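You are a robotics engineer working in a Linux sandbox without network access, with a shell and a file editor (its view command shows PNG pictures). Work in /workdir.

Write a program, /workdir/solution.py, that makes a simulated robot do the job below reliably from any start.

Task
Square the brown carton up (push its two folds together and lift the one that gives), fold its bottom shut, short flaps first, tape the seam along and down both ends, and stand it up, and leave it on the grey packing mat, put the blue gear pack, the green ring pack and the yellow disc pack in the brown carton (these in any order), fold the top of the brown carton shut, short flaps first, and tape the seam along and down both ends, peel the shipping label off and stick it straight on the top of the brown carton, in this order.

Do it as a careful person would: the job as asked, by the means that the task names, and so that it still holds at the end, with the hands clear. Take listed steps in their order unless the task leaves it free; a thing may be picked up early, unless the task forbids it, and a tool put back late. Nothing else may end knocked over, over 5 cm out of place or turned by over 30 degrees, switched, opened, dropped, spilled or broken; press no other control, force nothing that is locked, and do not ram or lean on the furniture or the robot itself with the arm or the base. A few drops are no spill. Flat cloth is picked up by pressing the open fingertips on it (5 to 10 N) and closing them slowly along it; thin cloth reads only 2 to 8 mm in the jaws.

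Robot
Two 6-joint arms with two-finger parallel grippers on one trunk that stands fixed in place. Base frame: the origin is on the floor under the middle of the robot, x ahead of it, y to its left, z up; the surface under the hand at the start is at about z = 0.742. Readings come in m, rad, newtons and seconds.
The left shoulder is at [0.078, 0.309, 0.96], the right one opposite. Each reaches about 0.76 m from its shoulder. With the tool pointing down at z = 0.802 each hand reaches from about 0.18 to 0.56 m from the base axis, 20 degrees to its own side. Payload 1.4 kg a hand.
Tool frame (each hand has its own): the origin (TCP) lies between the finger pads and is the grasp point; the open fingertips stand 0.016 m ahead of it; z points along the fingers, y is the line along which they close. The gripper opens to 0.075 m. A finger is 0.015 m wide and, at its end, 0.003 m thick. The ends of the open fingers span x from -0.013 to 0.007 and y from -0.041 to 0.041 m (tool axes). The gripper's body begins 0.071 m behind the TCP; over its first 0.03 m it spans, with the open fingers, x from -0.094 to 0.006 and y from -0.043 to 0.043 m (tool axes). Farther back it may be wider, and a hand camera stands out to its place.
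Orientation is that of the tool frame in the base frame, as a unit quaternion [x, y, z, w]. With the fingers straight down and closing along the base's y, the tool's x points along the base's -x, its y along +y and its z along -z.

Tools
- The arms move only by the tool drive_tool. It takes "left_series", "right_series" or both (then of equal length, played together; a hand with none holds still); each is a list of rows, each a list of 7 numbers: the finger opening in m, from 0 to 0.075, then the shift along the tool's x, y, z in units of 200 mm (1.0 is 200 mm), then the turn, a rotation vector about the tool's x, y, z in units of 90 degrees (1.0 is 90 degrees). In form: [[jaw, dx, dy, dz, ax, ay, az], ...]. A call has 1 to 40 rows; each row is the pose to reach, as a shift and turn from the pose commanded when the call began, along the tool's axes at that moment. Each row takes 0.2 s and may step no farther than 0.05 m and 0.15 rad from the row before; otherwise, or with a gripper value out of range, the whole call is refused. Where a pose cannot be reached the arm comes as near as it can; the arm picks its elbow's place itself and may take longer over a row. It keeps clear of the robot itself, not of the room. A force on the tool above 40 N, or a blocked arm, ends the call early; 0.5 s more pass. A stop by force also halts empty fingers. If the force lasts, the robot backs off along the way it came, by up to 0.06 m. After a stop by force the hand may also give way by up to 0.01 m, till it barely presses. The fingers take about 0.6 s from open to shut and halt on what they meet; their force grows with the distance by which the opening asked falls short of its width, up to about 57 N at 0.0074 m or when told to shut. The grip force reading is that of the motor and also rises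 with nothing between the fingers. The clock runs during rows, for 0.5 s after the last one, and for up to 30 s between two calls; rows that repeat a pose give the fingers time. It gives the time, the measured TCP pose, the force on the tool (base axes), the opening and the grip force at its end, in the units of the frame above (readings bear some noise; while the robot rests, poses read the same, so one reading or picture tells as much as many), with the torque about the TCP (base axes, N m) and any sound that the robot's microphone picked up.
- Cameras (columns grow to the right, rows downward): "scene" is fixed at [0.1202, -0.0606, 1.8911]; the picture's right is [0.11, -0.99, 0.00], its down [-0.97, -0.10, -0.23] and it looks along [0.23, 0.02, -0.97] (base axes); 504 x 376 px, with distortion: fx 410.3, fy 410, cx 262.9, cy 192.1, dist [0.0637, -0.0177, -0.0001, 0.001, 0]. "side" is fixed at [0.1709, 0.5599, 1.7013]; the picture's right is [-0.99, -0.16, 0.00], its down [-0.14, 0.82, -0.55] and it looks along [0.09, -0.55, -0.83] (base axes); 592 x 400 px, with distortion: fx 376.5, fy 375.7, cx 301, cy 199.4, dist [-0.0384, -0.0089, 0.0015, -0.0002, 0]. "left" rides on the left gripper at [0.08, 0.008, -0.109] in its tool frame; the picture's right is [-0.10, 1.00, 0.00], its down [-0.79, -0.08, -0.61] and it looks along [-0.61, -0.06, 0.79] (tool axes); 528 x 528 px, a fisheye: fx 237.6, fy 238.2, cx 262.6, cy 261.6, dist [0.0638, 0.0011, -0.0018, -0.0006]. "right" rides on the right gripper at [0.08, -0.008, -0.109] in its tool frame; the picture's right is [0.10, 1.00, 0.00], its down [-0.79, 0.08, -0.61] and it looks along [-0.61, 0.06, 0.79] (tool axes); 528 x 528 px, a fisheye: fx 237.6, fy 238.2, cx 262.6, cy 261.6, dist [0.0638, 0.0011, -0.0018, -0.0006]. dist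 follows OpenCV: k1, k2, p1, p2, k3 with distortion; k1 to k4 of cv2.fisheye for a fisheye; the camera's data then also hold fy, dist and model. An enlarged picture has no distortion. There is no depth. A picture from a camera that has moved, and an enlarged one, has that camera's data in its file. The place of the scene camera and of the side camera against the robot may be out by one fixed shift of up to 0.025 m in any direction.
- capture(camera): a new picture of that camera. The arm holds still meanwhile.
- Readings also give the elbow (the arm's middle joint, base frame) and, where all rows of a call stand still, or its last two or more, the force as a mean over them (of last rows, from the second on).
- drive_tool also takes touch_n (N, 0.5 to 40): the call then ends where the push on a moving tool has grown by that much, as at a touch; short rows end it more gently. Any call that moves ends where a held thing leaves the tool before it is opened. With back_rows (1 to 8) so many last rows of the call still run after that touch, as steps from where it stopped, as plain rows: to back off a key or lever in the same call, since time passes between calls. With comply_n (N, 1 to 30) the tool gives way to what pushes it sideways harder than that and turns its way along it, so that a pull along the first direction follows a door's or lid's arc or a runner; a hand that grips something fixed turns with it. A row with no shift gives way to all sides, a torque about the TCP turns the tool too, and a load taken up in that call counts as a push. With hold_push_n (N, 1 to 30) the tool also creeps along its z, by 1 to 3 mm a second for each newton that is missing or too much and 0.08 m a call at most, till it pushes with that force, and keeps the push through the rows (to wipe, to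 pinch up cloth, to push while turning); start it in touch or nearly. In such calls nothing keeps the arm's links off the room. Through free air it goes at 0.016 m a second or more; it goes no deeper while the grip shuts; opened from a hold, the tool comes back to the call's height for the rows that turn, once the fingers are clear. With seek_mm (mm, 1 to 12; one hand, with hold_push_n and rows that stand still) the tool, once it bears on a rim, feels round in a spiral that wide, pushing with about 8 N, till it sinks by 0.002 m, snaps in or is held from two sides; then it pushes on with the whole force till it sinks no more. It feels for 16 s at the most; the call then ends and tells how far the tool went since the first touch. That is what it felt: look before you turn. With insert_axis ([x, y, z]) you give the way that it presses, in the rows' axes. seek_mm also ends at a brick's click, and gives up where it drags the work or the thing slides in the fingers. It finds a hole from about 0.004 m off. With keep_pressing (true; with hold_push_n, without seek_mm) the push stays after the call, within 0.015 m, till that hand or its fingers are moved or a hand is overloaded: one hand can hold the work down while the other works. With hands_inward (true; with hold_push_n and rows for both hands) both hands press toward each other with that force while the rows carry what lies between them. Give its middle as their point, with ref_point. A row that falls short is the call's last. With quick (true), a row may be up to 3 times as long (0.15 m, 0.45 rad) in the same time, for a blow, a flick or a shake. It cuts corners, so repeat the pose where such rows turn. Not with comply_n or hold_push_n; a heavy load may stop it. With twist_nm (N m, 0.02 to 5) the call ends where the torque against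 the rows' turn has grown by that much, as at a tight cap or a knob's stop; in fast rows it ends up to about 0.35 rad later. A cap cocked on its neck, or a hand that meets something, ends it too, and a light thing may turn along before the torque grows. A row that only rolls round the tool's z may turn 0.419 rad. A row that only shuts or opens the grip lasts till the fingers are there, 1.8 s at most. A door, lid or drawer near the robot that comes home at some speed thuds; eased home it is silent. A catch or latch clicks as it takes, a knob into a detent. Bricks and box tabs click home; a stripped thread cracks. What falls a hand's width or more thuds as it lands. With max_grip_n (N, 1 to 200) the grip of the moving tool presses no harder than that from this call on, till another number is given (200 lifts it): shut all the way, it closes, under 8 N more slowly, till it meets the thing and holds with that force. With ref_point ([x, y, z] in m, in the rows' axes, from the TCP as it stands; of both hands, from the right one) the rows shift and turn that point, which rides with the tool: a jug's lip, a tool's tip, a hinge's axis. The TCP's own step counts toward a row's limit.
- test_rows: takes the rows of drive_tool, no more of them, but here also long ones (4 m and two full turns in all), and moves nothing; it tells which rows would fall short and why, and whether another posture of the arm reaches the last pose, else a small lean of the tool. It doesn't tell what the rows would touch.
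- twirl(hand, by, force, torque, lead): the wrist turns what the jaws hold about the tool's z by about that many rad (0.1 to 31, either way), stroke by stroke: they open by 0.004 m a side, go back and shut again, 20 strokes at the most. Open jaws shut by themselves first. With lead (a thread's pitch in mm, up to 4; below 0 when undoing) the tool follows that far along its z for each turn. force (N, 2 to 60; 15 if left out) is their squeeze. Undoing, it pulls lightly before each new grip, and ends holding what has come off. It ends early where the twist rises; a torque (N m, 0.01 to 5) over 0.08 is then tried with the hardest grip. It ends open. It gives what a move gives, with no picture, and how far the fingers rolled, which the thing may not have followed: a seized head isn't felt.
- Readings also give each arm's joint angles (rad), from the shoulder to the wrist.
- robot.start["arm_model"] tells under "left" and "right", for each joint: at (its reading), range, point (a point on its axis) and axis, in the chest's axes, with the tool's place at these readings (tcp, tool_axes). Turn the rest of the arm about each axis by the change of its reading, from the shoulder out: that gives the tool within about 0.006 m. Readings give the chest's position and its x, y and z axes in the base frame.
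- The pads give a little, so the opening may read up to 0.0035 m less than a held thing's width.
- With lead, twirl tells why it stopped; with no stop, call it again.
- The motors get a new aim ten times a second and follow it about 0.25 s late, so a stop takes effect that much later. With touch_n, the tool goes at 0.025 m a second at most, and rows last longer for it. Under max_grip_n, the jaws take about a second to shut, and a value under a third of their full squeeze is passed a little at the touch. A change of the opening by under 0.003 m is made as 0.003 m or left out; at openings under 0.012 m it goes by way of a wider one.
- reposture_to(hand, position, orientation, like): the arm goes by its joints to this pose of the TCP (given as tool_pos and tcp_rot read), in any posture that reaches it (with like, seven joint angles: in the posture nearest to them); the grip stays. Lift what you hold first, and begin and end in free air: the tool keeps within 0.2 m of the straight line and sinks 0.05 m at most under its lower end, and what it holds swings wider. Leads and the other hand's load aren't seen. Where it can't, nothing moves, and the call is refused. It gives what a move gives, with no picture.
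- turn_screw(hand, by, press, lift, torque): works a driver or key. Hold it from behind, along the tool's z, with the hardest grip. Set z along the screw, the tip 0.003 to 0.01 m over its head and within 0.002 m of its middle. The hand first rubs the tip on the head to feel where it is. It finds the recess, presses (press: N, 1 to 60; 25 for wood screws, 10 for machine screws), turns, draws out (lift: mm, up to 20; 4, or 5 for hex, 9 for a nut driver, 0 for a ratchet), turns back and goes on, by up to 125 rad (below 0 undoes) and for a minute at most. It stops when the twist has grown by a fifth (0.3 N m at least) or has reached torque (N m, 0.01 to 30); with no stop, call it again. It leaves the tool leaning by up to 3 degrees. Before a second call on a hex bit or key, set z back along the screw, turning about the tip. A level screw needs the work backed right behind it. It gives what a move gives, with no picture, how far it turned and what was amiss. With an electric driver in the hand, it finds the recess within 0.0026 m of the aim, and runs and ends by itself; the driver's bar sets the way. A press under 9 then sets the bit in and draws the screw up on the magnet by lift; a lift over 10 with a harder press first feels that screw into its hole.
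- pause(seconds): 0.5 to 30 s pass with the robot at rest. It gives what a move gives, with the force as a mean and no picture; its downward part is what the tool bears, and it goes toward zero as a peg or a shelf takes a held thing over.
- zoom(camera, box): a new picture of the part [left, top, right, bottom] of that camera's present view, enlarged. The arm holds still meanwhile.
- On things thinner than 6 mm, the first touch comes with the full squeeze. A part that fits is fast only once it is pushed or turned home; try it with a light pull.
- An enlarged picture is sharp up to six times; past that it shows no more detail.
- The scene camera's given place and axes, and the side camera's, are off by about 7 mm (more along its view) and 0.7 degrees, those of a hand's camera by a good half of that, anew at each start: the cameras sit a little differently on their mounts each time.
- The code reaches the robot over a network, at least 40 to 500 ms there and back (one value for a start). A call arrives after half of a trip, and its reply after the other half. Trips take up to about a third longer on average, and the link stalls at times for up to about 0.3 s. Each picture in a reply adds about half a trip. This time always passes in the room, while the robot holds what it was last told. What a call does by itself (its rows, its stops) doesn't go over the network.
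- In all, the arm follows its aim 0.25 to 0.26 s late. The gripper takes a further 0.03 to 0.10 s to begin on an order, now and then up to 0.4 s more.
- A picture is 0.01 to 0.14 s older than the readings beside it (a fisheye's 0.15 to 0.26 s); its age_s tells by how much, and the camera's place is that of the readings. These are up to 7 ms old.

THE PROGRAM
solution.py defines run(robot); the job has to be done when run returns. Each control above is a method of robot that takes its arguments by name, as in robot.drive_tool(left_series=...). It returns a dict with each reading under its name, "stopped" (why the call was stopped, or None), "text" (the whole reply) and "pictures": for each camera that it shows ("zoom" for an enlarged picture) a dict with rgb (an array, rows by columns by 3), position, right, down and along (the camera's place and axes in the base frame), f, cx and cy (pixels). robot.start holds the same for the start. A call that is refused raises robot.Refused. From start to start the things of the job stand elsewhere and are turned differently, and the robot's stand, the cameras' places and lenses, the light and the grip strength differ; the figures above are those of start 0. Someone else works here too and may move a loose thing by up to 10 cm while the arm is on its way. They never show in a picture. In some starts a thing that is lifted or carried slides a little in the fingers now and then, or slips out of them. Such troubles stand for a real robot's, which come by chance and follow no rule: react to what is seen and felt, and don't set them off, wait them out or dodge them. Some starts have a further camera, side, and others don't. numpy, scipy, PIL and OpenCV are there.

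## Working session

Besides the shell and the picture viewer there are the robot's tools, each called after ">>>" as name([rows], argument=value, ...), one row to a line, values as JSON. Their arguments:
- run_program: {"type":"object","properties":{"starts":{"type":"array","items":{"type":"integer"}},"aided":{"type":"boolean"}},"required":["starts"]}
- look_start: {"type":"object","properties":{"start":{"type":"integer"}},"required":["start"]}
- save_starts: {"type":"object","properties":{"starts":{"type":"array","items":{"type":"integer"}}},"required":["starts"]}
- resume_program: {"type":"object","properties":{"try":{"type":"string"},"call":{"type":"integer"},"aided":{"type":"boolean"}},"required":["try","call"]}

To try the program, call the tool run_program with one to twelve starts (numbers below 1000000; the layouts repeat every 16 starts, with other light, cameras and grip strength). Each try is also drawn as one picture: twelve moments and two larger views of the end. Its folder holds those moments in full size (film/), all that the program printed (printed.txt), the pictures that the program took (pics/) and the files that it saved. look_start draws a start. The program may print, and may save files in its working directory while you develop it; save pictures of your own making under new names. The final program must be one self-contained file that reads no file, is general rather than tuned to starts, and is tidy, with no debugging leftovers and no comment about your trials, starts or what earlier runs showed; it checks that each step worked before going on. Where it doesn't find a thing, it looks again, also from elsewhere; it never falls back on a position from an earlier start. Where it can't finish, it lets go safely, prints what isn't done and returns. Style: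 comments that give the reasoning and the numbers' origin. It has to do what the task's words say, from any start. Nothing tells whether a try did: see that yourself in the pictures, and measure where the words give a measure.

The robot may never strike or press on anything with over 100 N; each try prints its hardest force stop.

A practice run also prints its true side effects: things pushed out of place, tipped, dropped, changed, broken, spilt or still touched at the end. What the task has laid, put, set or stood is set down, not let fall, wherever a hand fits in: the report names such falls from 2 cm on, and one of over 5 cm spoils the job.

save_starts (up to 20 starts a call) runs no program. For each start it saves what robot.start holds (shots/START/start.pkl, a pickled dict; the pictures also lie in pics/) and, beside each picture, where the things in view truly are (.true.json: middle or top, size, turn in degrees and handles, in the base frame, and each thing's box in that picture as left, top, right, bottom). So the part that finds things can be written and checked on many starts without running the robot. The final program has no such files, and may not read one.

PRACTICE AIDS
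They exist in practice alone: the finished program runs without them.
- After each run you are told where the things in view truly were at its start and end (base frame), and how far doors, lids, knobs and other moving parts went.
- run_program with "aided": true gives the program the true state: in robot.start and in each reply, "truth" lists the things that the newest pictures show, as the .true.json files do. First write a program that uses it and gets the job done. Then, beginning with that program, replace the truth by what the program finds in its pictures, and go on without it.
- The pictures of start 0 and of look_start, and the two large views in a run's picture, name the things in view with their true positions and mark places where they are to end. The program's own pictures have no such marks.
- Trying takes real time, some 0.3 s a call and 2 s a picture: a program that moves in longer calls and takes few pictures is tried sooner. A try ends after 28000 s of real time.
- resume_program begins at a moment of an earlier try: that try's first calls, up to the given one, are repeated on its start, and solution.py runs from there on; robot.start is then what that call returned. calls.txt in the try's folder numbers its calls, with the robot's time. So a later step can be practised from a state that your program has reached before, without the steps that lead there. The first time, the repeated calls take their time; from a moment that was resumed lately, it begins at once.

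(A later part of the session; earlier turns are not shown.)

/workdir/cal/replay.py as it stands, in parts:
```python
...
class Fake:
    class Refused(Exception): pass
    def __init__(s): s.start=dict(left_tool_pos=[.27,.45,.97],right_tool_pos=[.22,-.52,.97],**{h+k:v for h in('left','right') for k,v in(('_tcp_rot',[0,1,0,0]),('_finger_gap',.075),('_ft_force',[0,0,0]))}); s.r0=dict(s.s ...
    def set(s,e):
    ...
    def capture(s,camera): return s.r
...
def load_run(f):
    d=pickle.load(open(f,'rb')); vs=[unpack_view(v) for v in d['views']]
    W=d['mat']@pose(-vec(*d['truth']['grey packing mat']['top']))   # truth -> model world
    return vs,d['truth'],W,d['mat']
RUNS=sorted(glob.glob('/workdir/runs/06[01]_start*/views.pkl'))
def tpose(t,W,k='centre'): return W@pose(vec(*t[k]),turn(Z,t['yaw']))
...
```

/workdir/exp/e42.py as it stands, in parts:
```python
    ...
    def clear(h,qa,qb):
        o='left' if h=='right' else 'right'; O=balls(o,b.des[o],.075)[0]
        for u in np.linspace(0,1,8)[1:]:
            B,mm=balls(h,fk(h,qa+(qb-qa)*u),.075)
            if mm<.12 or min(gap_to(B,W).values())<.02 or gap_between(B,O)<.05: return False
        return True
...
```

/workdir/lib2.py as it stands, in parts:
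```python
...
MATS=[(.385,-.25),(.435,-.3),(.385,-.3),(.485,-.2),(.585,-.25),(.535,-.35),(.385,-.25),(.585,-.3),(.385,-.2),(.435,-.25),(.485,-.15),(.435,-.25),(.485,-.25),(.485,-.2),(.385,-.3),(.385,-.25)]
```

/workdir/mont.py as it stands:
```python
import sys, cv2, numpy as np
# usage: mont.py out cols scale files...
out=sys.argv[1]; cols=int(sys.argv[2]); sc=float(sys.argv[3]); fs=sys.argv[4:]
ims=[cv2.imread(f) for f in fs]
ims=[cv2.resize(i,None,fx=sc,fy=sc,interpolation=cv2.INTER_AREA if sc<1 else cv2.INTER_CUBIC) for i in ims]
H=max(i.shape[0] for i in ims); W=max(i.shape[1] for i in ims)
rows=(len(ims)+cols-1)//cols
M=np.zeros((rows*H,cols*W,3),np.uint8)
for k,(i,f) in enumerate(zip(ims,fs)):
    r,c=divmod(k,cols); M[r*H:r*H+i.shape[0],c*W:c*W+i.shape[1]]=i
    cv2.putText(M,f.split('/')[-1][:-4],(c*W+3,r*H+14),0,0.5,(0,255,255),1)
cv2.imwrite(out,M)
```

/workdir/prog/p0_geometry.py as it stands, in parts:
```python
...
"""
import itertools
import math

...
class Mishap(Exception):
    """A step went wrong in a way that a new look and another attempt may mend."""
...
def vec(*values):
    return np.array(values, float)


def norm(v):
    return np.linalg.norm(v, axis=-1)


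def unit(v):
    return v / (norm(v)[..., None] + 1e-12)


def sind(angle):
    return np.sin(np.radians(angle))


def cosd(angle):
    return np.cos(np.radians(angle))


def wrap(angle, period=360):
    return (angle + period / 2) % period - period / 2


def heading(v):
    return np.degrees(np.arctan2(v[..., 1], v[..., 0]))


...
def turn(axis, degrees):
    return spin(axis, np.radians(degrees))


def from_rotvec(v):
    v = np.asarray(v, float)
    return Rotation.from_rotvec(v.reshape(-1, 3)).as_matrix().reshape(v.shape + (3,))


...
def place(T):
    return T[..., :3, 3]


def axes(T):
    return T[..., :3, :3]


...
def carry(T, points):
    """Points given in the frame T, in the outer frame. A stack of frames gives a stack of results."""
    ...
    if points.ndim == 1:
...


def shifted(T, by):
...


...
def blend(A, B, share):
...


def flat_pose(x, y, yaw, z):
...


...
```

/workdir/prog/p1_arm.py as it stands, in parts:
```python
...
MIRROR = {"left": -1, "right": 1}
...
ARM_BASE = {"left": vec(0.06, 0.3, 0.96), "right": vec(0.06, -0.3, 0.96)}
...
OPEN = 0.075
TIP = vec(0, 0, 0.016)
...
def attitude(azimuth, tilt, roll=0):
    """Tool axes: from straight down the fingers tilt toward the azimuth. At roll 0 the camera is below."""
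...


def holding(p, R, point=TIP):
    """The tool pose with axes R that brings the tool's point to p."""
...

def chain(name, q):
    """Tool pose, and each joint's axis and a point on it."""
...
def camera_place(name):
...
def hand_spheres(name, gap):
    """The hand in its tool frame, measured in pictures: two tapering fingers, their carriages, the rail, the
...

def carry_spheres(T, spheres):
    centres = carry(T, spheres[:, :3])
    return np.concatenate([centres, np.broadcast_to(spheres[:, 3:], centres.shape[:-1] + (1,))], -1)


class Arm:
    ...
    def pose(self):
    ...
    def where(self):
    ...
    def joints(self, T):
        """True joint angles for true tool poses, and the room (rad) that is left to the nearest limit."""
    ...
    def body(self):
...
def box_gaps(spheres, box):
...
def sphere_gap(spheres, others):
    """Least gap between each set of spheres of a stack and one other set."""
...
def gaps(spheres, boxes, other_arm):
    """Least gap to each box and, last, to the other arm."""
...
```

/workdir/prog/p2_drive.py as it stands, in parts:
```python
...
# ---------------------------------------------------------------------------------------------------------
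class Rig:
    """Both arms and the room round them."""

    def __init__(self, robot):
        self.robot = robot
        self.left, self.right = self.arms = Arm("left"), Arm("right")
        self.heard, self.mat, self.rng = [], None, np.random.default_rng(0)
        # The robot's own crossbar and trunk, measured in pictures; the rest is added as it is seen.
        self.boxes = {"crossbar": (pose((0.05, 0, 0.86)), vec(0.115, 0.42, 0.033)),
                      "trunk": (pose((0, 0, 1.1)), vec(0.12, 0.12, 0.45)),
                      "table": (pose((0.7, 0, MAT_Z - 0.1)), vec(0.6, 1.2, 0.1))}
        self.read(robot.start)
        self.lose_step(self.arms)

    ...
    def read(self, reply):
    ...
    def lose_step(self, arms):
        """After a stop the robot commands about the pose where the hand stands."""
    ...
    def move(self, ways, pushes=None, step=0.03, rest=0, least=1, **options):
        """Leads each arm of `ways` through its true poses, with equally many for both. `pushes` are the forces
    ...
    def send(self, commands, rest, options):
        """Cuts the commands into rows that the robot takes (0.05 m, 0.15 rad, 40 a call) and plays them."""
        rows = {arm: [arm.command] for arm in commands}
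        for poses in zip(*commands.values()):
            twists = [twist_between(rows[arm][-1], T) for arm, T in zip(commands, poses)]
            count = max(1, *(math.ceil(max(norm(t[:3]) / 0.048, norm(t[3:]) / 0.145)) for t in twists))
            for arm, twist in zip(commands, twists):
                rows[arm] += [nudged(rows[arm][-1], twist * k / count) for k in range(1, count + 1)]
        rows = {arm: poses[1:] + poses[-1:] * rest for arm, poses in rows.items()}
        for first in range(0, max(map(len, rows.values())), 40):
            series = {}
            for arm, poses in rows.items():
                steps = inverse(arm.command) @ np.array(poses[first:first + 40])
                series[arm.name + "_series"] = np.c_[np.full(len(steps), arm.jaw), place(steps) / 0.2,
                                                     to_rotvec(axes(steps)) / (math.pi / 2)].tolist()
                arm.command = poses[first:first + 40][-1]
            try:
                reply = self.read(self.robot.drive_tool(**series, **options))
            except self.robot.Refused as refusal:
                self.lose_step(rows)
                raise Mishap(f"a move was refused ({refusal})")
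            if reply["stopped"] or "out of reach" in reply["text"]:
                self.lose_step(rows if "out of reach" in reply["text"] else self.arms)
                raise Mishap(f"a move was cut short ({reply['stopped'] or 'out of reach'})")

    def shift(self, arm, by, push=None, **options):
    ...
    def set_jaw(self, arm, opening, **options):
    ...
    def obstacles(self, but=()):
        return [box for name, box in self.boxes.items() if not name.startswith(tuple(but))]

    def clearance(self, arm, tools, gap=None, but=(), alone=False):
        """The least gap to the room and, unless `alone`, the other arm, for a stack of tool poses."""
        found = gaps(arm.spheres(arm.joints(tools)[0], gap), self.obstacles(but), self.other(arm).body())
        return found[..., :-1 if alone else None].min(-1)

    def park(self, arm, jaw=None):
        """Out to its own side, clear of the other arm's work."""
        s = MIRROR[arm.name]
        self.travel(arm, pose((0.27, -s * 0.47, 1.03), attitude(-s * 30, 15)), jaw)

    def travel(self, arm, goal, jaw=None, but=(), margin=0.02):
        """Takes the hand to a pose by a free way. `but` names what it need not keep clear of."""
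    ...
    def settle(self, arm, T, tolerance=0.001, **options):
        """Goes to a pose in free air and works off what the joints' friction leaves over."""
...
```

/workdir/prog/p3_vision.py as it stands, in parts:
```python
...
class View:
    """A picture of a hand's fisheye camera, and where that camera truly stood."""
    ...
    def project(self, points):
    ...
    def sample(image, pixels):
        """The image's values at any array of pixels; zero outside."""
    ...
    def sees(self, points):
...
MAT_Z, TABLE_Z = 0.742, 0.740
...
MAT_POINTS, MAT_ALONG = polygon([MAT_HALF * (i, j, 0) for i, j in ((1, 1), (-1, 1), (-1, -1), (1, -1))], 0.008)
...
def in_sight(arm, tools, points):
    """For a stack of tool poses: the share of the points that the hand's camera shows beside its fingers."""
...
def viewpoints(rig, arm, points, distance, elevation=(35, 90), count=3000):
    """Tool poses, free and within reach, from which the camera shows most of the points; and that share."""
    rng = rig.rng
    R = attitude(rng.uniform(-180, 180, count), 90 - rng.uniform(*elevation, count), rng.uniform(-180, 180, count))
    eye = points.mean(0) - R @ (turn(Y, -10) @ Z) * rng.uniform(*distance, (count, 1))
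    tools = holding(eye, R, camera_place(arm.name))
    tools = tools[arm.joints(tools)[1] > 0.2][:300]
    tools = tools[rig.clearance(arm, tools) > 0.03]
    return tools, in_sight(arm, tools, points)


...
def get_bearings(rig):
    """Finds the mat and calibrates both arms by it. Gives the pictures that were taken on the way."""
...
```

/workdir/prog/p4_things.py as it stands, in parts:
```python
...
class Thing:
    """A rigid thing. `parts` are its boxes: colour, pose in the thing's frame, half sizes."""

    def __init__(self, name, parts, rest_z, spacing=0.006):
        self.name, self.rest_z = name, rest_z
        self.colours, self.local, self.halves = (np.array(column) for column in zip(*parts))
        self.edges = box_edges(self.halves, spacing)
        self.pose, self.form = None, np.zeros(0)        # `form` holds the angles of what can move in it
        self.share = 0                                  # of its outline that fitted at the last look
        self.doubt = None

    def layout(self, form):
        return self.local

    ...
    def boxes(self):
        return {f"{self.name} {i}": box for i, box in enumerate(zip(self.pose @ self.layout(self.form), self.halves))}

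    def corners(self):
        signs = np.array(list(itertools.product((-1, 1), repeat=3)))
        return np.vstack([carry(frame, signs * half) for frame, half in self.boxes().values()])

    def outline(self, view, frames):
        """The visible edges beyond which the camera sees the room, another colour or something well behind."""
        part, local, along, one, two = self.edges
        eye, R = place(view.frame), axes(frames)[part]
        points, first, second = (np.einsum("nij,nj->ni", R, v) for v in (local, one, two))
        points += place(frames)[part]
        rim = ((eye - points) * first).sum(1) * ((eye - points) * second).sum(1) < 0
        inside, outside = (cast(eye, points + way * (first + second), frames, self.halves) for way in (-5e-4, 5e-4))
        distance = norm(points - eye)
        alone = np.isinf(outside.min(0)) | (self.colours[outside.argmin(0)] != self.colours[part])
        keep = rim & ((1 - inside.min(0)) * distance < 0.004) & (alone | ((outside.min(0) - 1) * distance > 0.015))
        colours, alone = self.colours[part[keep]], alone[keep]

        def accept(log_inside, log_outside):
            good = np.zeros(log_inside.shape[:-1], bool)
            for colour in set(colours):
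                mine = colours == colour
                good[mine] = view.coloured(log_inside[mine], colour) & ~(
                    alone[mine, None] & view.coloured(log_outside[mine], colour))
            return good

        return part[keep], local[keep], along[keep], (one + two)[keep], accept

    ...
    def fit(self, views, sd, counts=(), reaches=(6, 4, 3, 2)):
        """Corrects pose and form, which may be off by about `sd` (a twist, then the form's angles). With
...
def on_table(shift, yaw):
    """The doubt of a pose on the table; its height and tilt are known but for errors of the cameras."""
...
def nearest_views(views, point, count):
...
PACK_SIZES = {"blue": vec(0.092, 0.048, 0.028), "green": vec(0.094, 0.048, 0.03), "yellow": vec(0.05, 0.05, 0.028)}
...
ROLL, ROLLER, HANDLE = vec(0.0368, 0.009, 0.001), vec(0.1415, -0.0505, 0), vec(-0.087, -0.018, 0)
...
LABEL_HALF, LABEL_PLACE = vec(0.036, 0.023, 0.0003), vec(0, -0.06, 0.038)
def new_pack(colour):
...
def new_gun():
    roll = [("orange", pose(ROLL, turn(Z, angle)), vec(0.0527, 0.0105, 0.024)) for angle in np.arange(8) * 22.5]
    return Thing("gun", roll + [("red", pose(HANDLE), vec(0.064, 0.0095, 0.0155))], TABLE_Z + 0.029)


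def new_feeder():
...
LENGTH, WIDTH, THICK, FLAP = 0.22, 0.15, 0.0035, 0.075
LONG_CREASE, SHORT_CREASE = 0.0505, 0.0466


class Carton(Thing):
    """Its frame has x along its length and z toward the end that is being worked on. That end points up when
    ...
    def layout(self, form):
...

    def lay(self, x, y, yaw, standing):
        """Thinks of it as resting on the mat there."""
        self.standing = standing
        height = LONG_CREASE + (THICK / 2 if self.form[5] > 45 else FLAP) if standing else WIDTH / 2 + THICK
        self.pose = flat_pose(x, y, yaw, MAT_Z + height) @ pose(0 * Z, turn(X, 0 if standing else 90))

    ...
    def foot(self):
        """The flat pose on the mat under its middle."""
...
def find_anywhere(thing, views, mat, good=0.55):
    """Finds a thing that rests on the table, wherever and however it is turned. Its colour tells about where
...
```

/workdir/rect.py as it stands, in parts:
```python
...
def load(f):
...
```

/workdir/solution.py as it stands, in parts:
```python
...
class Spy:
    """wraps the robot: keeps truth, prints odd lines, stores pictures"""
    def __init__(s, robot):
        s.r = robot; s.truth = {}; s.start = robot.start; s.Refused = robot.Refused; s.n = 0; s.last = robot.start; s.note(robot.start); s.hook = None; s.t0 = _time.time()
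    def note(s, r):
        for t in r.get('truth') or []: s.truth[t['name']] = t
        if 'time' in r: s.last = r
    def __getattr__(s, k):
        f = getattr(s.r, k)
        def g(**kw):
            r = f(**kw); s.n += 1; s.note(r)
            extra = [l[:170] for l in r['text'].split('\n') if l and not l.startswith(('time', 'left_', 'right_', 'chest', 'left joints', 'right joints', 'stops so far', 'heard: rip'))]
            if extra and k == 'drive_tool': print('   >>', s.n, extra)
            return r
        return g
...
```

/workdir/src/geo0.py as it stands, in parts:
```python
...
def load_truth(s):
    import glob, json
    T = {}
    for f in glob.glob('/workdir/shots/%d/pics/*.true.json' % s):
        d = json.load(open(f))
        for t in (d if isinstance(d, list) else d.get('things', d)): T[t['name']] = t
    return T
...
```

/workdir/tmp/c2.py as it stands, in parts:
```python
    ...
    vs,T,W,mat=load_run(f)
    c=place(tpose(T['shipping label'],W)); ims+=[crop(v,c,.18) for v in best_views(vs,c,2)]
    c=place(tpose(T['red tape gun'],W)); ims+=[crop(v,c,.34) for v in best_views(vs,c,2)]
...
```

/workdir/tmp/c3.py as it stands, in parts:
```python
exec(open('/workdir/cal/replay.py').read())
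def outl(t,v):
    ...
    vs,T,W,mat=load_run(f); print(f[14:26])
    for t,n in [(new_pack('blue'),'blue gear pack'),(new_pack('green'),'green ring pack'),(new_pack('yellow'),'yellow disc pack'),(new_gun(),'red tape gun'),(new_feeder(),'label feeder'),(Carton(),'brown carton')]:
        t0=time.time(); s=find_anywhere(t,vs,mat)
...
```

```bash
cd /workdir
cat > mk2.sh <<'E'
#!/bin/bash
# mk2.sh [exp file]: builds solution.py from prog/ (with the dev part and the experiment if one is given)
cd /workdir
if [ -z "$1" ]; then cat prog/p[0-9]_*.py | grep -v '#dev$' > solution.py; else cat prog/p[0-9]_*.py prog/pz_dev.py "$@" > solution.py; fi
python3 -m py_compile solution.py; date
E
python3 - <<'E'
s=open('prog/p2_drive.py').read()
s=s.replace('''        self.heard, self.mat, self.rng = [], None, np.random.default_rng(0)
''','''        self.heard, self.mat, self.rng = [], None, np.random.default_rng(0)
        self.things = []                        # those that rest on the table and have been found
''')
s=s.replace('''        return [box for name, box in self.boxes.items() if not name.startswith(tuple(but))]
''','''        """The boxes to keep clear of, without those of the things (or fixtures, by name) in `but`."""
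        return ([box for name, box in self.boxes.items() if name not in but]
                + [box for thing in self.things if thing not in but for box in thing.boxes()])
''')
a=s.index('    def clearance(self'); b=s.index('    def park(self')
s=s[:a]+'''    def freedom(self, arm, tools, gap=None, touched=(), but=(), beside=None):
        """How well the arm can take each of a stack of tool poses: 1 is amply, under 0 not at all. Ample are
        0.2 rad from a joint's limit, 0.04 m from the other arm (which may be given as the spheres `beside`), and
        0.02 m from the room, less toward the fingertips. These may touch the boxes `touched`."""
        q, room = arm.joints(tools)
        free, able = room / 0.2, room > 0
        spheres = arm.spheres(q[able], gap)
        behind = ((carry(tools[able], TIP)[:, None] - spheres[..., :3]) * tools[able][:, None, :3, 2]).sum(-1)
        behind[:, HAND_SPHERES:] = 1
        ample = np.clip(0.2 * behind, 0.005, 0.02)
        shares = [box_gaps(spheres, box) / ample for box in self.obstacles(but)]
        shares += [np.where(behind < 0.02, 1, box_gaps(spheres, box) / ample) for box in touched]
        apart = sphere_gap(spheres, self.other(arm).body() if beside is None else beside)
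        free[able] = np.min([free[able], np.min(shares, (0, 2)), (apart - 0.01) / 0.03], 0)
        return np.minimum(free, 1)

    def vary(self, *ranges, count=400):
        """Random choices, each from (least, best, most); the first is the best one. Gives them, and their cost."""
        low, best, high = np.transpose(ranges)
        share = self.rng.uniform(-1, 1, (count, len(best))) * np.linspace(0, 1, count)[:, None] ** 0.4
        return (*(best + share * np.where(share < 0, best - low, high - best)).T, 0.25 * (share ** 2).sum(1))

    def choose(self, arm, ways, cost, what, moments=None, **scene):
        """The number of the best of many ways (each a few tool poses). `scene` holds the further arguments of
        `freedom`; `moments` gives those that differ from pose to pose."""
        free = np.minimum(arm.joints(ways)[1].min(1) / 0.2, 1)
        rest = np.argsort(cost - free)[:120]
        for k in range(ways.shape[1]):
            rest = rest[free[rest] > 0]
            if len(rest):
                free[rest] = np.minimum(free[rest], self.freedom(
                    arm, ways[rest, k], **{**scene, **(moments[k] if moments else {})}))
        rest = rest[free[rest] > 0.05]
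        if not len(rest):
            raise Mishap(f"the {arm.name} hand has no room to {what}")
        best = rest[np.argmax(np.sqrt(free[rest]) - cost[rest] / 2)]
        note('   choose', arm.name, what, 'free %.2f cost %.2f of %d' % (free[best], cost[best], len(rest)), level=2)  #dev
        return best

'''+s[b:]
open('prog/p2_drive.py','w').write(s)
s=open('prog/p1_arm.py').read()
s=s.replace('''def carry_spheres(''','''HAND_SPHERES = len(hand_spheres("left", 0))


def leading(R, direction):
    """The corner of the shut fingertips that lies foremost in a direction, in the tool's frame."""
    corners = np.array([(x, y, TIP[2]) for x in (-0.008, 0.005) for y in (-0.003, 0.003)])
    return corners[np.argmax((np.asarray(direction)[..., None, :] @ R @ corners.T)[..., 0, :], -1)]


def carry_spheres(''')
open('prog/p1_arm.py','w').write(s)
s=open('prog/p3_vision.py').read()
s=s.replace('''    tools = tools[arm.joints(tools)[1] > 0.2][:300]
    tools = tools[rig.clearance(arm, tools) > 0.03]
''','''    tools = tools[arm.joints(tools)[1] > 0.2][:300]
    tools = tools[gaps(arm.spheres(arm.joints(tools)[0]), rig.obstacles(), rig.other(arm).body()).min(-1) > 0.03]
''')
open('prog/p3_vision.py','w').write(s)
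s=open('prog/p4_things.py').read()
s=s.replace('''        return {f"{self.name} {i}": box for i, box in enumerate(zip(self.pose @ self.layout(self.form), self.halves))}
''','''        return list(zip(self.pose @ self.layout(self.form), self.halves)) + [
            (self.pose @ frame, half) for frame, half in self.unseen]
''').replace("for frame, half in self.boxes().values()])","for frame, half in self.boxes()])")
s=s.replace('''    """A rigid thing. `parts` are its boxes: colour, pose in the thing's frame, half sizes."""

    def __init__(self, name, parts, rest_z, spacing=0.006):
        self.name, self.rest_z = name, rest_z
''','''    """A rigid thing. `parts` are its boxes: colour, pose in the thing's frame, half sizes. `unseen` are more
    boxes, which count only for keeping clear."""

    def __init__(self, name, parts, rest_z, spacing=0.006, unseen=()):
        self.name, self.rest_z, self.unseen = name, rest_z, unseen
''')
s=s.replace('''    return Thing("gun", roll + [("red", pose(HANDLE), vec(0.064, 0.0095, 0.0155))], TABLE_Z + 0.029)''',
'''    return Thing("gun", roll + [("red", pose(HANDLE), vec(0.064, 0.0095, 0.0155))], TABLE_Z + 0.029,
                 unseen=[(pose((0.12, -0.04, 0)), vec(0.033, 0.023, 0.029))])''')
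s=s.replace('''        rim = ((eye - points) * first).sum(1) * ((eye - points) * second).sum(1) < 0
''','''        rim = ((eye - points) * first).sum(1) * ((eye - points) * second).sum(1) < 0
        part, local, along, one, two, points, first, second = (
            column[rim] for column in (*self.edges, points, first, second))
''').replace("keep = rim & ((1 - inside","keep = ((1 - inside")
s=s.replace('''    def lay(self''','''    def posed(self, pose=None, **angles):
        """A copy that stands otherwise; `angles` may name shear, front, right, back and left."""
        other = copy.copy(self)
        other.pose = self.pose if pose is None else pose
        other.form = np.array([angles.get(name, now) for name, now in itertools.zip_longest(FORM, self.form)])
        return other

    def lay(self''')
s=s.replace('''LONG_CREASE, SHORT_CREASE = 0.0505, 0.0466
''','''LONG_CREASE, SHORT_CREASE = 0.0505, 0.0466
FORM = "shear", "front", "right", "back", "left"
''')
s+='''def face_flat_right(carton, views):
    """A flat carton's outline is the same after a half turn, but the dark slots between its upper flaps lie off
    its middle, toward the left fold."""
    darkness = []
    for way in (1, -1):
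        lines = np.array([[(way * (WIDTH - LENGTH) / 2 + x, side * y, 0.011) for x in np.arange(-6, 7) * 0.002]
                          for side in (-1, 1) for y in np.arange(0.06, 0.12, 0.01)])
        points = carry(carton.foot, lines)
        dips = [(np.median(log, -1) - log.min(-1))[view.sees(points).all(-1)]
                for view in views for log in [view.sample(view.log[..., 1], view.project(points))]]
        darkness.append(np.concatenate(dips + [[0]]).mean())
    note('   slots', fmt(darkness, 1, 2), level=2)  #dev
    if darkness[1] > darkness[0]:
        carton.lay(*place(carton.pose)[:2], carton.yaw + 180, False)
        carton.fit(views, np.r_[on_table(0.004, 2), np.full(9, 0.5)])


def look_from(rig, arm, points, distance=(0.22, 0.42), elevation=(35, 80), avoid=()):
    """Takes the hand by a short way to where its camera shows the points and much of the mat's outline, and
    takes a picture. It keeps away from the places of the views `avoid`."""
    tools, share = viewpoints(rig, arm, points, distance, elevation)
    if not len(tools):
        raise Mishap(f"the {arm.name} camera finds no place to look from")
    way = norm((arm.joints(tools)[0] - arm.joints(arm.aim)[0]) * (1, 1, 1, 0.6, 0.6, 0.4))
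    merit = 4 * share + in_sight(arm, tools, carry(rig.mat, MAT_POINTS[::6])) - 0.5 * way
    for view in avoid:
        merit -= np.exp(-(norm(carry(tools, camera_place(arm.name)) - place(view.frame)) / 0.15) ** 2)
    rig.travel(arm, tools[merit.argmax()])
    return take_view(rig, arm)


'''
open('prog/p4_things.py','w').write(s)
s=open('prog/p0_geometry.py').read()
s=s.replace("import itertools\n","import copy\nimport itertools\n")
open('prog/p0_geometry.py','w').write(s)
E
cat > prog/p5_carton.py <<'E'
# ---------------------------------------------------------------------------------------------------------
# Handling the carton
# ---------------------------------------------------------------------------------------------------------
def see_carton(rig, carton, shift=0.008, yaw=4, shear=4, near=(4, 4, 4, 4), arms=None):
    """Looks from both sides and corrects the carton, which may be off by about so much (m, degrees)."""
    views = []
    for arm in arms or rig.arms:
        views.append(look_from(rig, arm, carton.corners(), avoid=views))
    sd = np.r_[on_table(shift, yaw), shear, near, [2] * 4]
    before = carton.pose, carton.form
    if carton.fit(views, sd, reaches=(10, 7, 5, 3, 2)) < 0.65:
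        first = carton.share, carton.pose, carton.form
        carton.pose, carton.form = before
        if carton.fit(views, 2.5 * sd, (1000, 400, 400, 400)) < first[0]:
            carton.share, carton.pose, carton.form = first
    report(rig, carton, views, before)  #dev
    return views


def slide_flat(rig, carton, goal):
    """Presses a fingertip of each hand on the flat carton and slides it toward the goal, turning it by 40
    degrees at most. Where the left hand doesn't reach, the right one alone draws it nearer."""
    by = np.clip(wrap(heading(goal[:3, 0]) - carton.yaw), -40, 40)
    aside = turn(Z, -by / 2 - carton.yaw) @ Y * 0.09
    for spots, yaw in (({rig.left: aside, rig.right: -aside}, carton.yaw + by), ({rig.right: 0 * Z}, carton.yaw)):
        feet = blend(carton.foot, flat_pose(*place(goal)[:2], yaw, MAT_Z), np.linspace(0, 1, 5)[:, None])
        ways = {}
        try:
            for arm, spot in spots.items():
                track = carry(feet, spot + Z * 0.008)
                azimuth, tilt, cost = rig.vary((-30, 0, 30), (10, 30, 48))
                R = attitude(heading(track[2] - ARM_BASE[arm.name]) + azimuth, tilt)[:, None]
                tools = holding(track, R, leading(R, -Z))
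                best = rig.choose(arm, tools[:, ::4], cost, "slide the carton", gap=0, but=[carton], beside=FAR_AWAY)
                ways[arm], arm.point = tools[best], leading(R[best, 0], -Z)
            break
        except Mishap:
            if len(spots) == 1:
                raise
    if rig.left not in ways:
        rig.park(rig.left)
    for arm, way in ways.items():
        rig.travel(arm, shifted(way[0], Z * 0.04), 0)
    rig.move({arm: way[0] for arm, way in ways.items()}, step=0.015)
    rig.move({arm: way[0] for arm, way in ways.items()}, {arm: -5 * Z for arm in ways}, least=3)
    # The mat's friction holds the carton back with some newtons, which the soft arms would give way to.
    pulls = {arm: np.tile(2 * unit(place(way[-1]) - place(way[0])) - 5 * Z, (4, 1)) for arm, way in ways.items()}
    rig.move({arm: way[1:] for arm, way in ways.items()}, pulls, step=0.01, rest=1)
    rig.move({arm: [way[-1], shifted(way[-1], Z * 0.04)] for arm, way in ways.items()},
             {arm: np.zeros((2, 3)) for arm in ways}, least=2)
    carton.lay(*place(feet[-1])[:2], yaw, False)


def square_up(rig, carton):
    """The lower long flap stands 4 mm proud of the short flap above it. The left fingertip pins that ledge
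    while the right hand pushes the right fold in and lifts it. The creases spring back by about 60 degrees,
    so the walls are led on to their stop at 135."""
    left, right = rig.arms
    shear = carton.form[0]
    wall = carton.foot @ pose(-X * WIDTH / 2 * cosd(shear))     # under the middle of the front wall

    def opened(angle):
        return carton.posed(shifted(carton.pose, wall[:3, 0] * WIDTH / 2 * (cosd(angle) - cosd(shear))), shear=angle)

    # The tip slides in over the lower flap, in the middle of the 4 to 11 mm that the upper one allows.
    along, azimuth, tilt, cost = rig.vary((-0.06, 0.015, 0.025), (45, 62, 80), (38, 45, 55))
    R = attitude(carton.yaw + azimuth, tilt, -90)[:, None]
    track = along[:, None, None] * X + np.array([(0, -0.14, 0.03), (0, -0.135, 0.0065), (0, -0.116, 0.0065)])
    pins = holding(carry(wall, track), R, leading(R, -Z))
    pin = pins[rig.choose(left, pins, cost, "pin the carton", gap=0, but=[carton], beside=FAR_AWAY)]
    left.point = leading(axes(pin[0]), -Z)

    # The lower one of the open right fingers slips under the fold and follows the right wall round its crease.
    across, azimuth, tilt, cost = rig.vary((-0.04, -0.03, 0.01), (115, 130, 150), (38, 45, 55))
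    right.point, angles = vec(0, -OPEN / 2 - 0.0015, 0.016), np.arange(0, 141, 10.0)
    radius = WIDTH - 0.012 - 0.0002 * np.minimum(angles, 90)
    arc = np.c_[LENGTH / 2 + radius * cosd(angles), 0 * angles, 0.003 + radius * sind(angles)]
    track = across[:, None, None] * Y + np.vstack([arc[0] + (0.035, 0, 0.03), arc[0] + X * 0.03, arc])
    lifts = holding(carry(wall, track), attitude(carton.yaw + azimuth, tilt, -90)[:, None], right.point)
    lift = lifts[rig.choose(right, lifts[:, [1, 2, 11, 16]], cost, "lift the fold", gap=OPEN, but=[carton],
                            touched=(), beside=left.spheres(left.joints(pin[2])[0], 0))]

    rig.travel(right, lift[0], OPEN)
    rig.travel(left, pin[0], 0)
    rig.settle(left, pin[1], step=0.012)
    rig.shift(left, place(pin[2]) - place(pin[1]), step=0.004)
    rig.move({left: shifted(pin[2], -Z * 0.004)}, {left: -8 * Z}, least=4, rest=1)
    rig.settle(right, lift[1], step=0.012)
    rig.move({right: lift[2:7]}, step=0.005)
    peek(rig, 'at 40')  #dev
    rig.move({right: lift[7:]}, step=0.008, rest=8)
    peek(rig, 'at 140')  #dev
    rig.move({right: lift[15:8:-1]}, step=0.012)
    rig.move({left: [pin[2], pin[0]], right: [lift[8], shifted(lift[8], wall[:3, 0] * 0.03)]},
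             {left: np.zeros((2, 3))}, least=2)
    tube = opened(86)
    carton.pose, carton.form = tube.pose, tube.form


def stand_up(rig, carton, goal):
    """The right hand pinches the upper long flap and swings the lying carton up onto its far end, at the goal.
    Under the carton's weight the flap bends, so the hand leads it by some degrees."""
    arm, shut = rig.right, carton.form[5] > 45
    depth, width = LONG_CREASE + (THICK / 2 if shut else FLAP), WIDTH / 2 + THICK
    angles = vec(0, 20, 40, 60, 75, 90)
    # Open flaps catch on the mat and make a pivot; a shut end is lifted clear.
    leads = vec(15, 20, 15, 5, 0, -5) if shut else vec(25, 28, 28, 15, 5, 0)
    lifts = vec(0, 0.015, 0.02, 0.02, 0.015, 0) * shut
    shares = vec(0, 0.1, 0.5, 0.9, 1, 1) if shut else vec(0, 0.4, 0.9, 1, 1, 1)
    poses = blend(carton.foot, goal, shares[:, None]) @ pose(
        np.outer(depth * sind(angles) + width * cosd(angles) + lifts, Z), turn(X, 90 - angles))
    crease = vec(WIDTH / 2 * cosd(carton.form[0]), WIDTH / 2 + THICK / 2, LONG_CREASE)
    flaps = poses @ pose(crease, turn(X, -leads))
    along, swing, cost = rig.vary((-0.04, 0.015, 0.05), (-15, 5, 30))
    arm.point = 0 * Z
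    grips = pose(along[:, None] * X + Z * (FLAP - 0.023), turn(Y, -swing) @ turn(X, 180))
    ways = flaps @ grips[:, None]
    level = carton.pose @ pose(crease, turn(X, carton.form[3])) @ grips
    first = pose(place(level), axes(ways[:, 0]))
    ways = np.concatenate([shifted(first, -first[:, :3, 2] * 0.06)[:, None], first[:, None], ways], 1)
    way = ways[rig.choose(arm, ways[:, [0, 2, 4, 7]], cost, "stand the carton up", gap=0.05, but=[carton],
                          beside=FAR_AWAY)]
    rig.park(rig.left)
    rig.travel(arm, way[0], 0.055)
    rig.move({arm: way[1]}, step=0.012, rest=1)
    rig.set_jaw(arm, 0)
    if not 0.0008 < arm.gap < 0.007:
        rig.set_jaw(arm, 0.055)
        rig.move({arm: way[0]})
        raise Mishap("the flap wasn't caught")
    note('   flap gap %.1f' % (arm.gap * 1e3))  #dev
    rig.move({arm: way[2:]}, step=0.012, rest=2)
    rig.set_jaw(arm, 0.04)
    rig.shift(arm, Z * 0.05)
    carton.lay(*place(goal)[:2], heading(goal[:3, 0]), True)


E
python3 - <<'E'
s=open('/workdir/prog/p2_drive.py').read()
s=s.replace('''class Rig:''','''FAR_AWAY = np.array([[9.0, 0, 0, 0]])       # stands for the other arm where that will have made room


class Rig:''')
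open('/workdir/prog/p2_drive.py','w').write(s)
E
cat > prog/pz_dev.py <<'E'


# ---- development only
import pickle, glob, os, time as _time
np.set_printoptions(precision=4, suppress=True, linewidth=200)
LEVEL = 1; SPY = [None]
def note(*a, level=1):
    if level <= LEVEL: print(*a)
class Spy:
    """wraps the robot: keeps truth, prints odd lines"""
    def __init__(s, robot, n=0):
        s.r = robot; s.truth = {}; s.start = robot.start; s.Refused = robot.Refused; s.n = n; s.last = robot.start; s.note(robot.start); s.t0 = _time.time(); SPY[0] = s
    def note(s, r):
        for t in r.get('truth') or []: s.truth[t['name']] = t
        if 'time' in r: s.last = r
    def __getattr__(s, k):
        f = getattr(s.r, k)
        def g(**kw):
            s.n += 1; r = f(**kw); s.note(r)
            extra = [l[:150] for l in r['text'].split('\n') if l and not l.startswith(('time', 'left_', 'right_', 'chest', 'left joints', 'right joints', 'stops so far', 'heard: rip'))]
            if extra and k == 'drive_tool': print('   >>', s.n, extra)
            return r
        return g
def pack_view(v): return dict(lens=v.lens, frame=v.frame, white=v.white, shown=np.packbits(v.shown), fit=v.fit)
def unpack_view(d):
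    v = View(d['lens'], d['frame']); v.white = d['white']; v.shown = np.unpackbits(d['shown'])[:v.shown.size].reshape(v.shown.shape); v.fit = d['fit']; return v
def fmt(v, k=1e3, n=0): return '[' + ' '.join('%.*f' % (n, x * k) for x in np.ravel(v)) + ']'
class _P(pickle.Pickler):
    def persistent_id(s, o):
        if isinstance(o, Spy): return ('spy',)
        if isinstance(o, type) and globals().get(o.__name__) is o and o.__name__ in ('Rig', 'Arm', 'Thing', 'Carton', 'Job', 'View'): return ('cls', o.__name__)
class _U(pickle.Unpickler):
    def persistent_load(s, p): return SPY[0] if p[0] == 'spy' else globals()[p[1]]
def dump(o, f):
    with open(f, 'wb') as h: _P(h).dump(o)
def undump(f):
    with open(f, 'rb') as h: return _U(h).load()
def mark(job, name):
    s = SPY[0]; note('== %s at call %d, t %.0f, real %.0f' % (name, s.n, s.last['time'], _time.time() - s.t0))
    if not getattr(s, 'fake', 0): dump((job, s.truth), 'state_%d.pkl' % s.n)
def resume(robot, f):
    s = Spy(robot, int(f.split('_')[-1][:-4])); job, t = undump('/workdir/runs/' + f); s.truth = {**t, **s.truth}; return job
def to_model(rig): return rig.mat @ pose(-vec(*SPY[0].truth['grey packing mat']['top']))
def angles():
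    T = SPY[0].truth; return ' '.join(''.join(w[0] for w in k.split()[2:]) + '=%.0f' % t['now'] for k, t in sorted(T.items(), key=lambda kt: kt[0].split()[::-1]) if k.startswith('brown carton') and 'now' in t)
def peek(rig, what, cam='scene'):
    if LEVEL < 2 or getattr(SPY[0], 'fake', 0): return
    rig.read(rig.robot.capture(camera=cam)); t = SPY[0].truth.get('brown carton')
    if t: print('   peek', what, t['centre'], t['yaw'], t['tilt'], angles())
def report(rig, thing, views, before):
    s = SPY[0]
    if getattr(s, 'fake', 0): return
    dump(dict(views=[pack_view(v) for v in views], thing=thing, before=before, truth=s.truth, mat=rig.mat), 'look_%d.pkl' % s.n)
    note('  saw', s.n, thing.name, '%.2f' % thing.share, fmt(place(thing.pose)), 'yaw %.1f' % heading(thing.pose[:3, 0]), fmt(thing.form, 1), 'moved', fmt(place(thing.pose) - place(before[0])))
    t = s.truth.get('brown carton')
    if t and thing.name == 'carton':
        F = thing.pose @ thing.layout(thing.form); p = carry(to_model(rig), vec(*t['centre'])); d = place(F[[0, 2]]) - p; k = norm(d).argmin()
        note('      err', fmt(d[k], n=1), '%.1f' % wrap(thing.yaw - heading(rig.mat[:3, 0]) - t['yaw'], 180), angles())
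E
cat > exp/f2.py <<'E'

def run(robot):
    global LEVEL; LEVEL=2
    spy=Spy(robot); rig=Rig(spy); views=get_bearings(rig)
    carton=Carton(); things=[carton,new_gun(),new_feeder()]+[new_pack(c) for c in PACK_SIZES]
    for t in things: print(t.name,'%.2f'%find_anywhere(t,views,rig.mat),end='; ')
    face_flat_right(carton,nearest_views(views,place(carton.pose),6)); rig.things=things; del rig.boxes['unseen']
    report(rig,carton,[],(carton.pose,0)); mark(rig,'found')
    m=place(rig.mat); W=np.clip(vec(.43,-.16),m[:2]-(.075,.09),m[:2]+(.075,.09)); goal=flat_pose(*W,-85,MAT_Z)
    for k in range(5):
        g=goal@pose(X*.075)
        if norm(place(g)-place(carton.foot))<.025 and abs(wrap(carton.yaw+85))<8: break
        slide_flat(rig,carton,g); see_carton(rig,carton,.02,8,.5,(1,)*4)
    mark(rig,'slid'); square_up(rig,carton); see_carton(rig,carton,shear=8); mark(rig,'squared')
    stand_up(rig,carton,goal); see_carton(rig,carton,.015); mark(rig,'stood')
E
cat > cal/fake.py <<'E'
"""kinematic stand-in for the robot, to test reach and free ways on all layouts"""
exec(open('/workdir/cal/replay.py').read())
import json
def load_truth(s):
    T={}
    for f in glob.glob('/workdir/shots/%d/pics/*.true.json'%s):
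        d=json.load(open(f))
        for t in (d if isinstance(d,list) else d.get('things',d)): T[t['name']]=t
    return T
class Kin:
    class Refused(Exception): pass
    def __init__(s,truth):
        s.T={h:pose((.27,-MIRROR[h]*.47,1.03),attitude(-MIRROR[h]*30,15)) for h in MIRROR}; s.gap={h:.075 for h in MIRROR}; s.start=s.reply(); s.start['truth']=list(truth.values()); s.held=.003
    def reply(s):
        r=dict(text='',stopped=None,time=0)
        for h in MIRROR: r.update({h+'_tool_pos':place(s.T[h]),h+'_tcp_rot':Rotation.from_matrix(axes(s.T[h])).as_quat(),h+'_finger_gap':s.gap[h],h+'_ft_force':[0,0,0]})
        return r
    def drive_tool(s,**kw):
        for h in MIRROR:
            if h+'_series' in kw: r=np.array(kw[h+'_series'][-1]); s.T[h]=s.T[h]@pose(r[1:4]*.2,from_rotvec(r[4:]*math.pi/2)); s.gap[h]=max(r[0],s.held)
        return s.reply()
    def reposture_to(s,**kw): return s.reply()
def fake_rig(l):
    T=load_truth(l); spy=Spy(Kin(T)); spy.fake=1; rig=Rig(spy); rig.mat=flat_pose(*MATS[l],0,MAT_Z)
    rig.boxes['leaflet']=rig.mat@pose((0.39,-0.09,0.07),turn(Y,36)),vec(.11,.3,.2)
    for a in rig.arms: a.command_for=lambda q,push,before,a=a: chain(a.name,q)[0]; a.link_angles=lambda a=a:a.q; a.error=a.error*0
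    rig.lose_step(rig.arms)
    c=Carton(); t=T['brown carton']; p=carry(tpose(t,np.eye(4)),vec(.075,0,0)); c.lay(p[0],p[1],t['yaw'],False)
    gun=new_gun(); gun.pose=flat_pose(MATS[l][0]-.016,MATS[l][1]-.341,10,.769); fe=new_feeder(); fe.pose=tpose(T['shipping label'],np.eye(4))@pose(-LABEL_PLACE)
    ps=[new_pack(k) for k in PACK_SIZES]
    for p,n in zip(ps,('blue gear pack','green ring pack','yellow disc pack')): p.pose=tpose(T[n],np.eye(4))
    rig.things=[c,gun,fe]+ps
    return rig
def take_view(rig,arm):
    class V: frame=arm.aim@pose(camera_place(arm.name))
    return V
def _fit(self,*a,**k): self.share=1; return 1
Thing.fit=_fit
E
cat > tmp/k1.py <<'E'
exec(open('/workdir/cal/fake.py').read()); LEVEL=int(sys.argv[1])
for l in (map(int,sys.argv[2:]) if sys.argv[2:] else range(16)):
    t0=time.time(); rig=fake_rig(l); carton=rig.things[0]
    m=place(rig.mat); W=np.clip(vec(.43,-.16),m[:2]-(.075,.09),m[:2]+(.075,.09)); goal=flat_pose(*W,-85,MAT_Z); n=0
    try:
        for k in range(5):
            g=goal@pose(X*.075)
            if norm(place(g)-place(carton.foot))<.025 and abs(wrap(carton.yaw+85))<8: break
            slide_flat(rig,carton,g); see_carton(rig,carton); n+=1
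        square_up(rig,carton); see_carton(rig,carton); stand_up(rig,carton,goal); see_carton(rig,carton); r='ok'
    except Mishap as e: r=e
    print(l,W,n,r,SPY[0].n,'%.0fs'%(time.time()-t0))
E
python3 tmp/k1.py 0
```

```text
0 [ 0.43 -0.16] 1 the left hand has no room to pin the carton 10 0s
1 [ 0.43 -0.21] 0 the left hand has no room to pin the carton 0 0s
2 [ 0.43 -0.21] 1 the left hand has no room to pin the carton 10 0s
3 [ 0.43 -0.16] 1 the left hand has no room to pin the carton 10 0s
4 [ 0.51 -0.16] 2 the left hand has no room to pin the carton 18 1s
5 [ 0.46 -0.26] 1 the left hand has no room to pin the carton 10 0sTraceback (most recent call last):
  File "/workdir/tmp/k1.py", line 3, in <module>
    t0=time.time(); rig=fake_rig(l); carton=rig.things[0]
                        ~~~~~~~~^^^
  File "<string>", line 28, in fake_rig
KeyError: 'brown carton'
```

```bash
cd /workdir && python3 - <<'E'
s=open('cal/fake.py').read()
s=s.replace("t=T['brown carton']; p=carry(tpose(t,np.eye(4)),vec(.075,0,0))","t=T['brown carton inside']; p=carry(tpose(t,np.eye(4),'top'),vec(.075,.045,0))")
open('cal/fake.py','w').write(s)
E
cat > tmp/k2.py <<'E'
exec(open('/workdir/cal/fake.py').read())
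rig=fake_rig(3); rig.things=[]; del rig.boxes['leaflet']; left=rig.left
for yaw in (-70,-85,-100,-115):
  print('yaw',yaw)
  for y in (-.12,-.16,-.21,-.26):
    o=''
    for x in (.40,.43,.455,.48,.515,.55):
        wall=flat_pose(x,y,yaw,MAT_Z)
        along, azimuth, tilt, cost = rig.vary((-0.06, 0.015, 0.025), (35, 62, 80), (35, 45, 55))
        R = attitude(yaw + azimuth, tilt, -90)[:, None]
        track = along[:, None, None] * X + np.array([(0, -0.14, 0.03), (0, -0.135, 0.0065), (0, -0.116, 0.0065)])
        pins = holding(carry(wall, track), R, leading(R, -Z))
        f=np.min([rig.freedom(left,pins[:,k],0,beside=FAR_AWAY) for k in range(3)],0); i=np.argmax(f-cost/2)
        o+='  %5.2f(%4.0f %2.0f %2.0f)'%(f[i],along[i]*1e3,azimuth[i],tilt[i])
    print('  ',y,o)
E
python3 tmp/k2.py
```

```text
yaw -70
   -0.12   -0.34(  17 78 36)  -0.40(  19 73 44)  -0.27(  19 72 48)  -0.17(   5 72 40)  -0.12(  20 64 40)  -0.02(   0 71 49)
   -0.16   -0.37(  18 67 45)  -0.29(  16 62 46)  -0.22(  14 65 44)  -0.15(  18 57 43)  -0.13(   4 62 47)  -0.08(  13 53 45)
   -0.21   -0.34(  21 46 45)  -0.30(  19 46 40)  -0.18(  20 47 44)  -0.22(  -4 54 45)  -0.06(  17 43 46)  -0.12(  -2 45 45)
   -0.26   -0.34( -27 43 41)  -0.24(  16 39 52)  -0.25( -15 45 48)  -0.24( -32 49 49)  -0.25( -33 46 47)  -0.23( -42 36 40)
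yaw -85
   -0.12   -2.11( -44 43 41)  -1.85( -46 44 37)  -1.31( -51 39 50)  -0.87( -42 42 42)   0.05( -49 37 44)   0.67( -44 39 50)
   -0.16   -2.32( -59 38 40)  -2.23(   2 42 37)  -1.65(  16 40 40)  -1.12( -48 37 41)  -0.25(  23 75 37)   0.17( -27 37 40)
   -0.21   -0.06(  19 71 44)  -0.04(  15 74 43)  -0.13(  11 68 38)  -0.14(  15 72 49)  -0.27(  -5 73 44)  -0.36(  15 66 47)
   -0.26   -0.09(  15 59 48)  -0.08(   4 60 45)  -0.11( -14 67 49)  -0.20(   0 63 47)  -0.27(  -7 63 46)  -0.33( -38 63 43)
yaw -100
   -0.12   -0.55( -53 36 40)  -0.37( -40 41 43)  -0.00( -32 40 45)   0.65( -44 43 43)   1.00( -47 49 47)   1.00(   5 46 46)
   -0.16   -1.66( -52 53 38)  -1.20( -28 35 49)  -0.04( -49 37 45)  -0.04( -40 43 40)   0.76( -51 39 48)   0.97( -25 46 46)
   -0.21   -1.93( -48 38 42)  -1.25( -46 35 37)  -1.03( -40 40 36)  -0.57( -51 45 46)   0.33( -41 39 50)   0.84( -41 40 47)
   -0.26   -0.91(  25 78 36)  -1.55( -52 39 38)  -0.59(  19 79 37)  -0.70(  22 71 36)  -0.46( -39 43 44)   0.02( -39 43 45)
yaw -115
   -0.12    0.83( -54 42 45)   0.94( -36 49 43)   1.00( -23 49 45)   1.00( -18 58 45)   1.00(   8 58 45)   1.00(  15 62 45)
   -0.16    0.09( -38 41 45)   0.73( -46 37 50)   1.00( -45 46 41)   1.00( -30 50 47)   1.00(  -9 55 44)   1.00(  13 58 44)
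   -0.21   -0.35( -57 41 36)  -0.04( -49 45 37)   0.69( -40 37 43)   0.96( -42 41 52)   1.00( -18 42 48)   1.00( -10 51 44)
   -0.26   -1.05( -41 38 45)  -0.26( -51 37 52)  -0.01( -44 44 48)   0.83( -59 39 44)   0.88( -48 40 43)   1.00( -31 45 48)
```

```bash
cd /workdir && cat > tmp/k3.py <<'E'
exec(open('/workdir/cal/fake.py').read())
rig=fake_rig(3); c=rig.things[0]; print(place(c.foot),c.yaw); left=rig.left
wall=c.foot@pose(-X*.075); print(place(wall))
for wall in (wall,flat_pose(.45,-.16,-85,MAT_Z)):
 for az,t,r in ((62,45,-90),(62,45,-70),(62,45,-45),(50,45,-70),(62,45,0),(62,45,90)):
  R=attitude(heading(wall[:3,0])+az,t,r); T=holding(carry(wall,vec(.015,-.135,.0065)),R,leading(R,-Z)); q,room=left.joints(T); S=left.spheres(q,0)
  print(az,t,r,q.round(2),'%.2f'%room,{k:(int(box_gaps(S,b).argmin()),round(box_gaps(S,b).min()*1e3)) for k,b in rig.boxes.items()})
E
python3 tmp/k3.py; grep -n "def ori" -A4 src/*.py; grep -n "def ik" -A22 src/kin.py | head -40
```

```text
[ 0.4938 -0.1609  0.742 ] -76.0
[ 0.4757 -0.0881  0.742 ]
62 45 -90 [ 1.23  0.98  1.54  0.12  2.2  -0.75] 0.91 {'crossbar': (70, 13), 'trunk': (87, -38), 'table': (49, 7), 'leaflet': (21, 316)}
62 45 -70 [ 1.22  0.99  1.45  0.19  2.2  -0.42] 0.91 {'crossbar': (70, 22), 'trunk': (87, -38), 'table': (49, 7), 'leaflet': (21, 318)}
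62 45 -45 [ 1.18  0.95  1.48  0.18  2.18 -0.02] 0.93 {'crossbar': (70, 39), 'trunk': (87, -30), 'table': (49, 7), 'leaflet': (22, 316)}
50 45 -70 [ 1.2   0.91  1.65 -0.05  2.07 -0.64] 1.04 {'crossbar': (70, 22), 'trunk': (87, -29), 'table': (49, 7), 'leaflet': (21, 318)}
62 45 0 [1.12 0.85 1.64 0.08 2.15 0.7 ] 0.96 {'crossbar': (75, 47), 'trunk': (87, -14), 'table': (21, 7), 'leaflet': (22, 314)}
62 45 90 [ 1.13  0.82  1.89 -0.14  2.15  2.29] -0.23 {'crossbar': (70, 30), 'trunk': (88, -14), 'table': (21, 7), 'leaflet': (50, 319)}
62 45 -90 [ 1.31  1.03  1.42  0.13  2.16 -0.84] 0.88 {'crossbar': (70, -18), 'trunk': (87, -49), 'table': (49, 7), 'leaflet': (21, 345)}
62 45 -70 [ 1.3   1.06  1.32  0.21  2.16 -0.49] 0.74 {'crossbar': (70, -10), 'trunk': (87, -50), 'table': (49, 7), 'leaflet': (21, 349)}
62 45 -45 [ 1.27  1.02  1.35  0.2   2.14 -0.09] 0.77 {'crossbar': (70, 9), 'trunk': (87, -45), 'table': (49, 7), 'leaflet': (22, 348)}
50 45 -70 [ 1.28  0.97  1.53 -0.02  2.03 -0.71] 1.04 {'crossbar': (70, -6), 'trunk': (87, -40), 'table': (49, 7), 'leaflet': (21, 350)}
62 45 0 [1.21 0.93 1.5  0.11 2.1  0.63] 0.99 {'crossbar': (74, 31), 'trunk': (87, -31), 'table': (21, 7), 'leaflet': (22, 344)}
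62 45 90 [ 1.21  0.88  1.78 -0.12  2.11  2.2 ] -0.15 {'crossbar': (70, 11), 'trunk': (87, -26), 'table': (21, 7), 'leaflet': (50, 351)}
src/arm0.py:128:def ori(az, tilt, roll=0): return rot(Z, az) @ rot(Y, -tilt) @ rot(Z, roll) @ DOWN
src/arm0.py-129-def put(p, R, at=TIP): return pose(np.asarray(p) - R @ at, R)
src/arm0.py-130-def servo(b, h, T, at=TIP, axes=(0, 1, 2), tol=0.001, tries=3, **kw):
src/arm0.py-131-    """go to T and work off what is left by shifting the aim"""
src/arm0.py-132-    b.go(**{h: T}, hold=1, **kw); off = np.zeros(3); m = np.zeros(3); m[list(axes)] = 1
48:def ik(side, T):
49-    """Elbow-up solution; returns (q, margin) with margin in rad to the nearest limit (negative: out of reach)."""
50-    s = SGN[side]; h = math.pi / 2
51-    R = T[:3, :3] @ DOWN.T
52-    w = T[:3, 3] - R @ V(-0.044, 0, -0.1663) - BASE[side]
53-    yaw = math.atan2(w[1], w[0])
54-    M = Rz(-yaw) @ R
55-    b = math.asin(np.clip(-M[1, 2], -1, 1)); a = math.atan2(M[0, 2], M[2, 2]); c = math.atan2(M[1, 0], M[1, 1])
56-    r = math.hypot(w[0], w[1]) - 0.02 + 0.074 * math.sin(a); z = w[2] + 0.074 * math.cos(a)
57-    l1, l2 = 0.264, math.hypot(0.245, 0.06); d = math.hypot(r, z)
58-    ce = (d * d - l1 * l1 - l2 * l2) / (2 * l1 * l2)
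59-    e = math.acos(np.clip(ce, -1, 1))
60-    q1 = math.atan2(r, z) - math.atan2(l2 * math.sin(e), l1 + l2 * math.cos(e))
61-    q2 = e + math.atan2(0.06, 0.245)
62-    q = V(s * yaw, q1, q2, a - q1 - q2 + math.pi, h - s * b, -s * c)
63-    m = min((q - LO).min(), (HI - q).min(), (l1 + l2 - d) * 10)
64-    return q, m
```

```bash
cd /workdir && python3 mont.py tmp/a.png 2 1.5 shots/3/pics/*scene.png shots/3/pics/*side.png 2>&1 | tail -1; ls shots/3/pics
```

```text
000_left.json
000_left.png
000_left.true.json
000_right.json
000_right.png
000_right.true.json
000_scene.json
000_scene.png
000_scene.true.json
000_side.json
000_side.png
000_side.true.json
```

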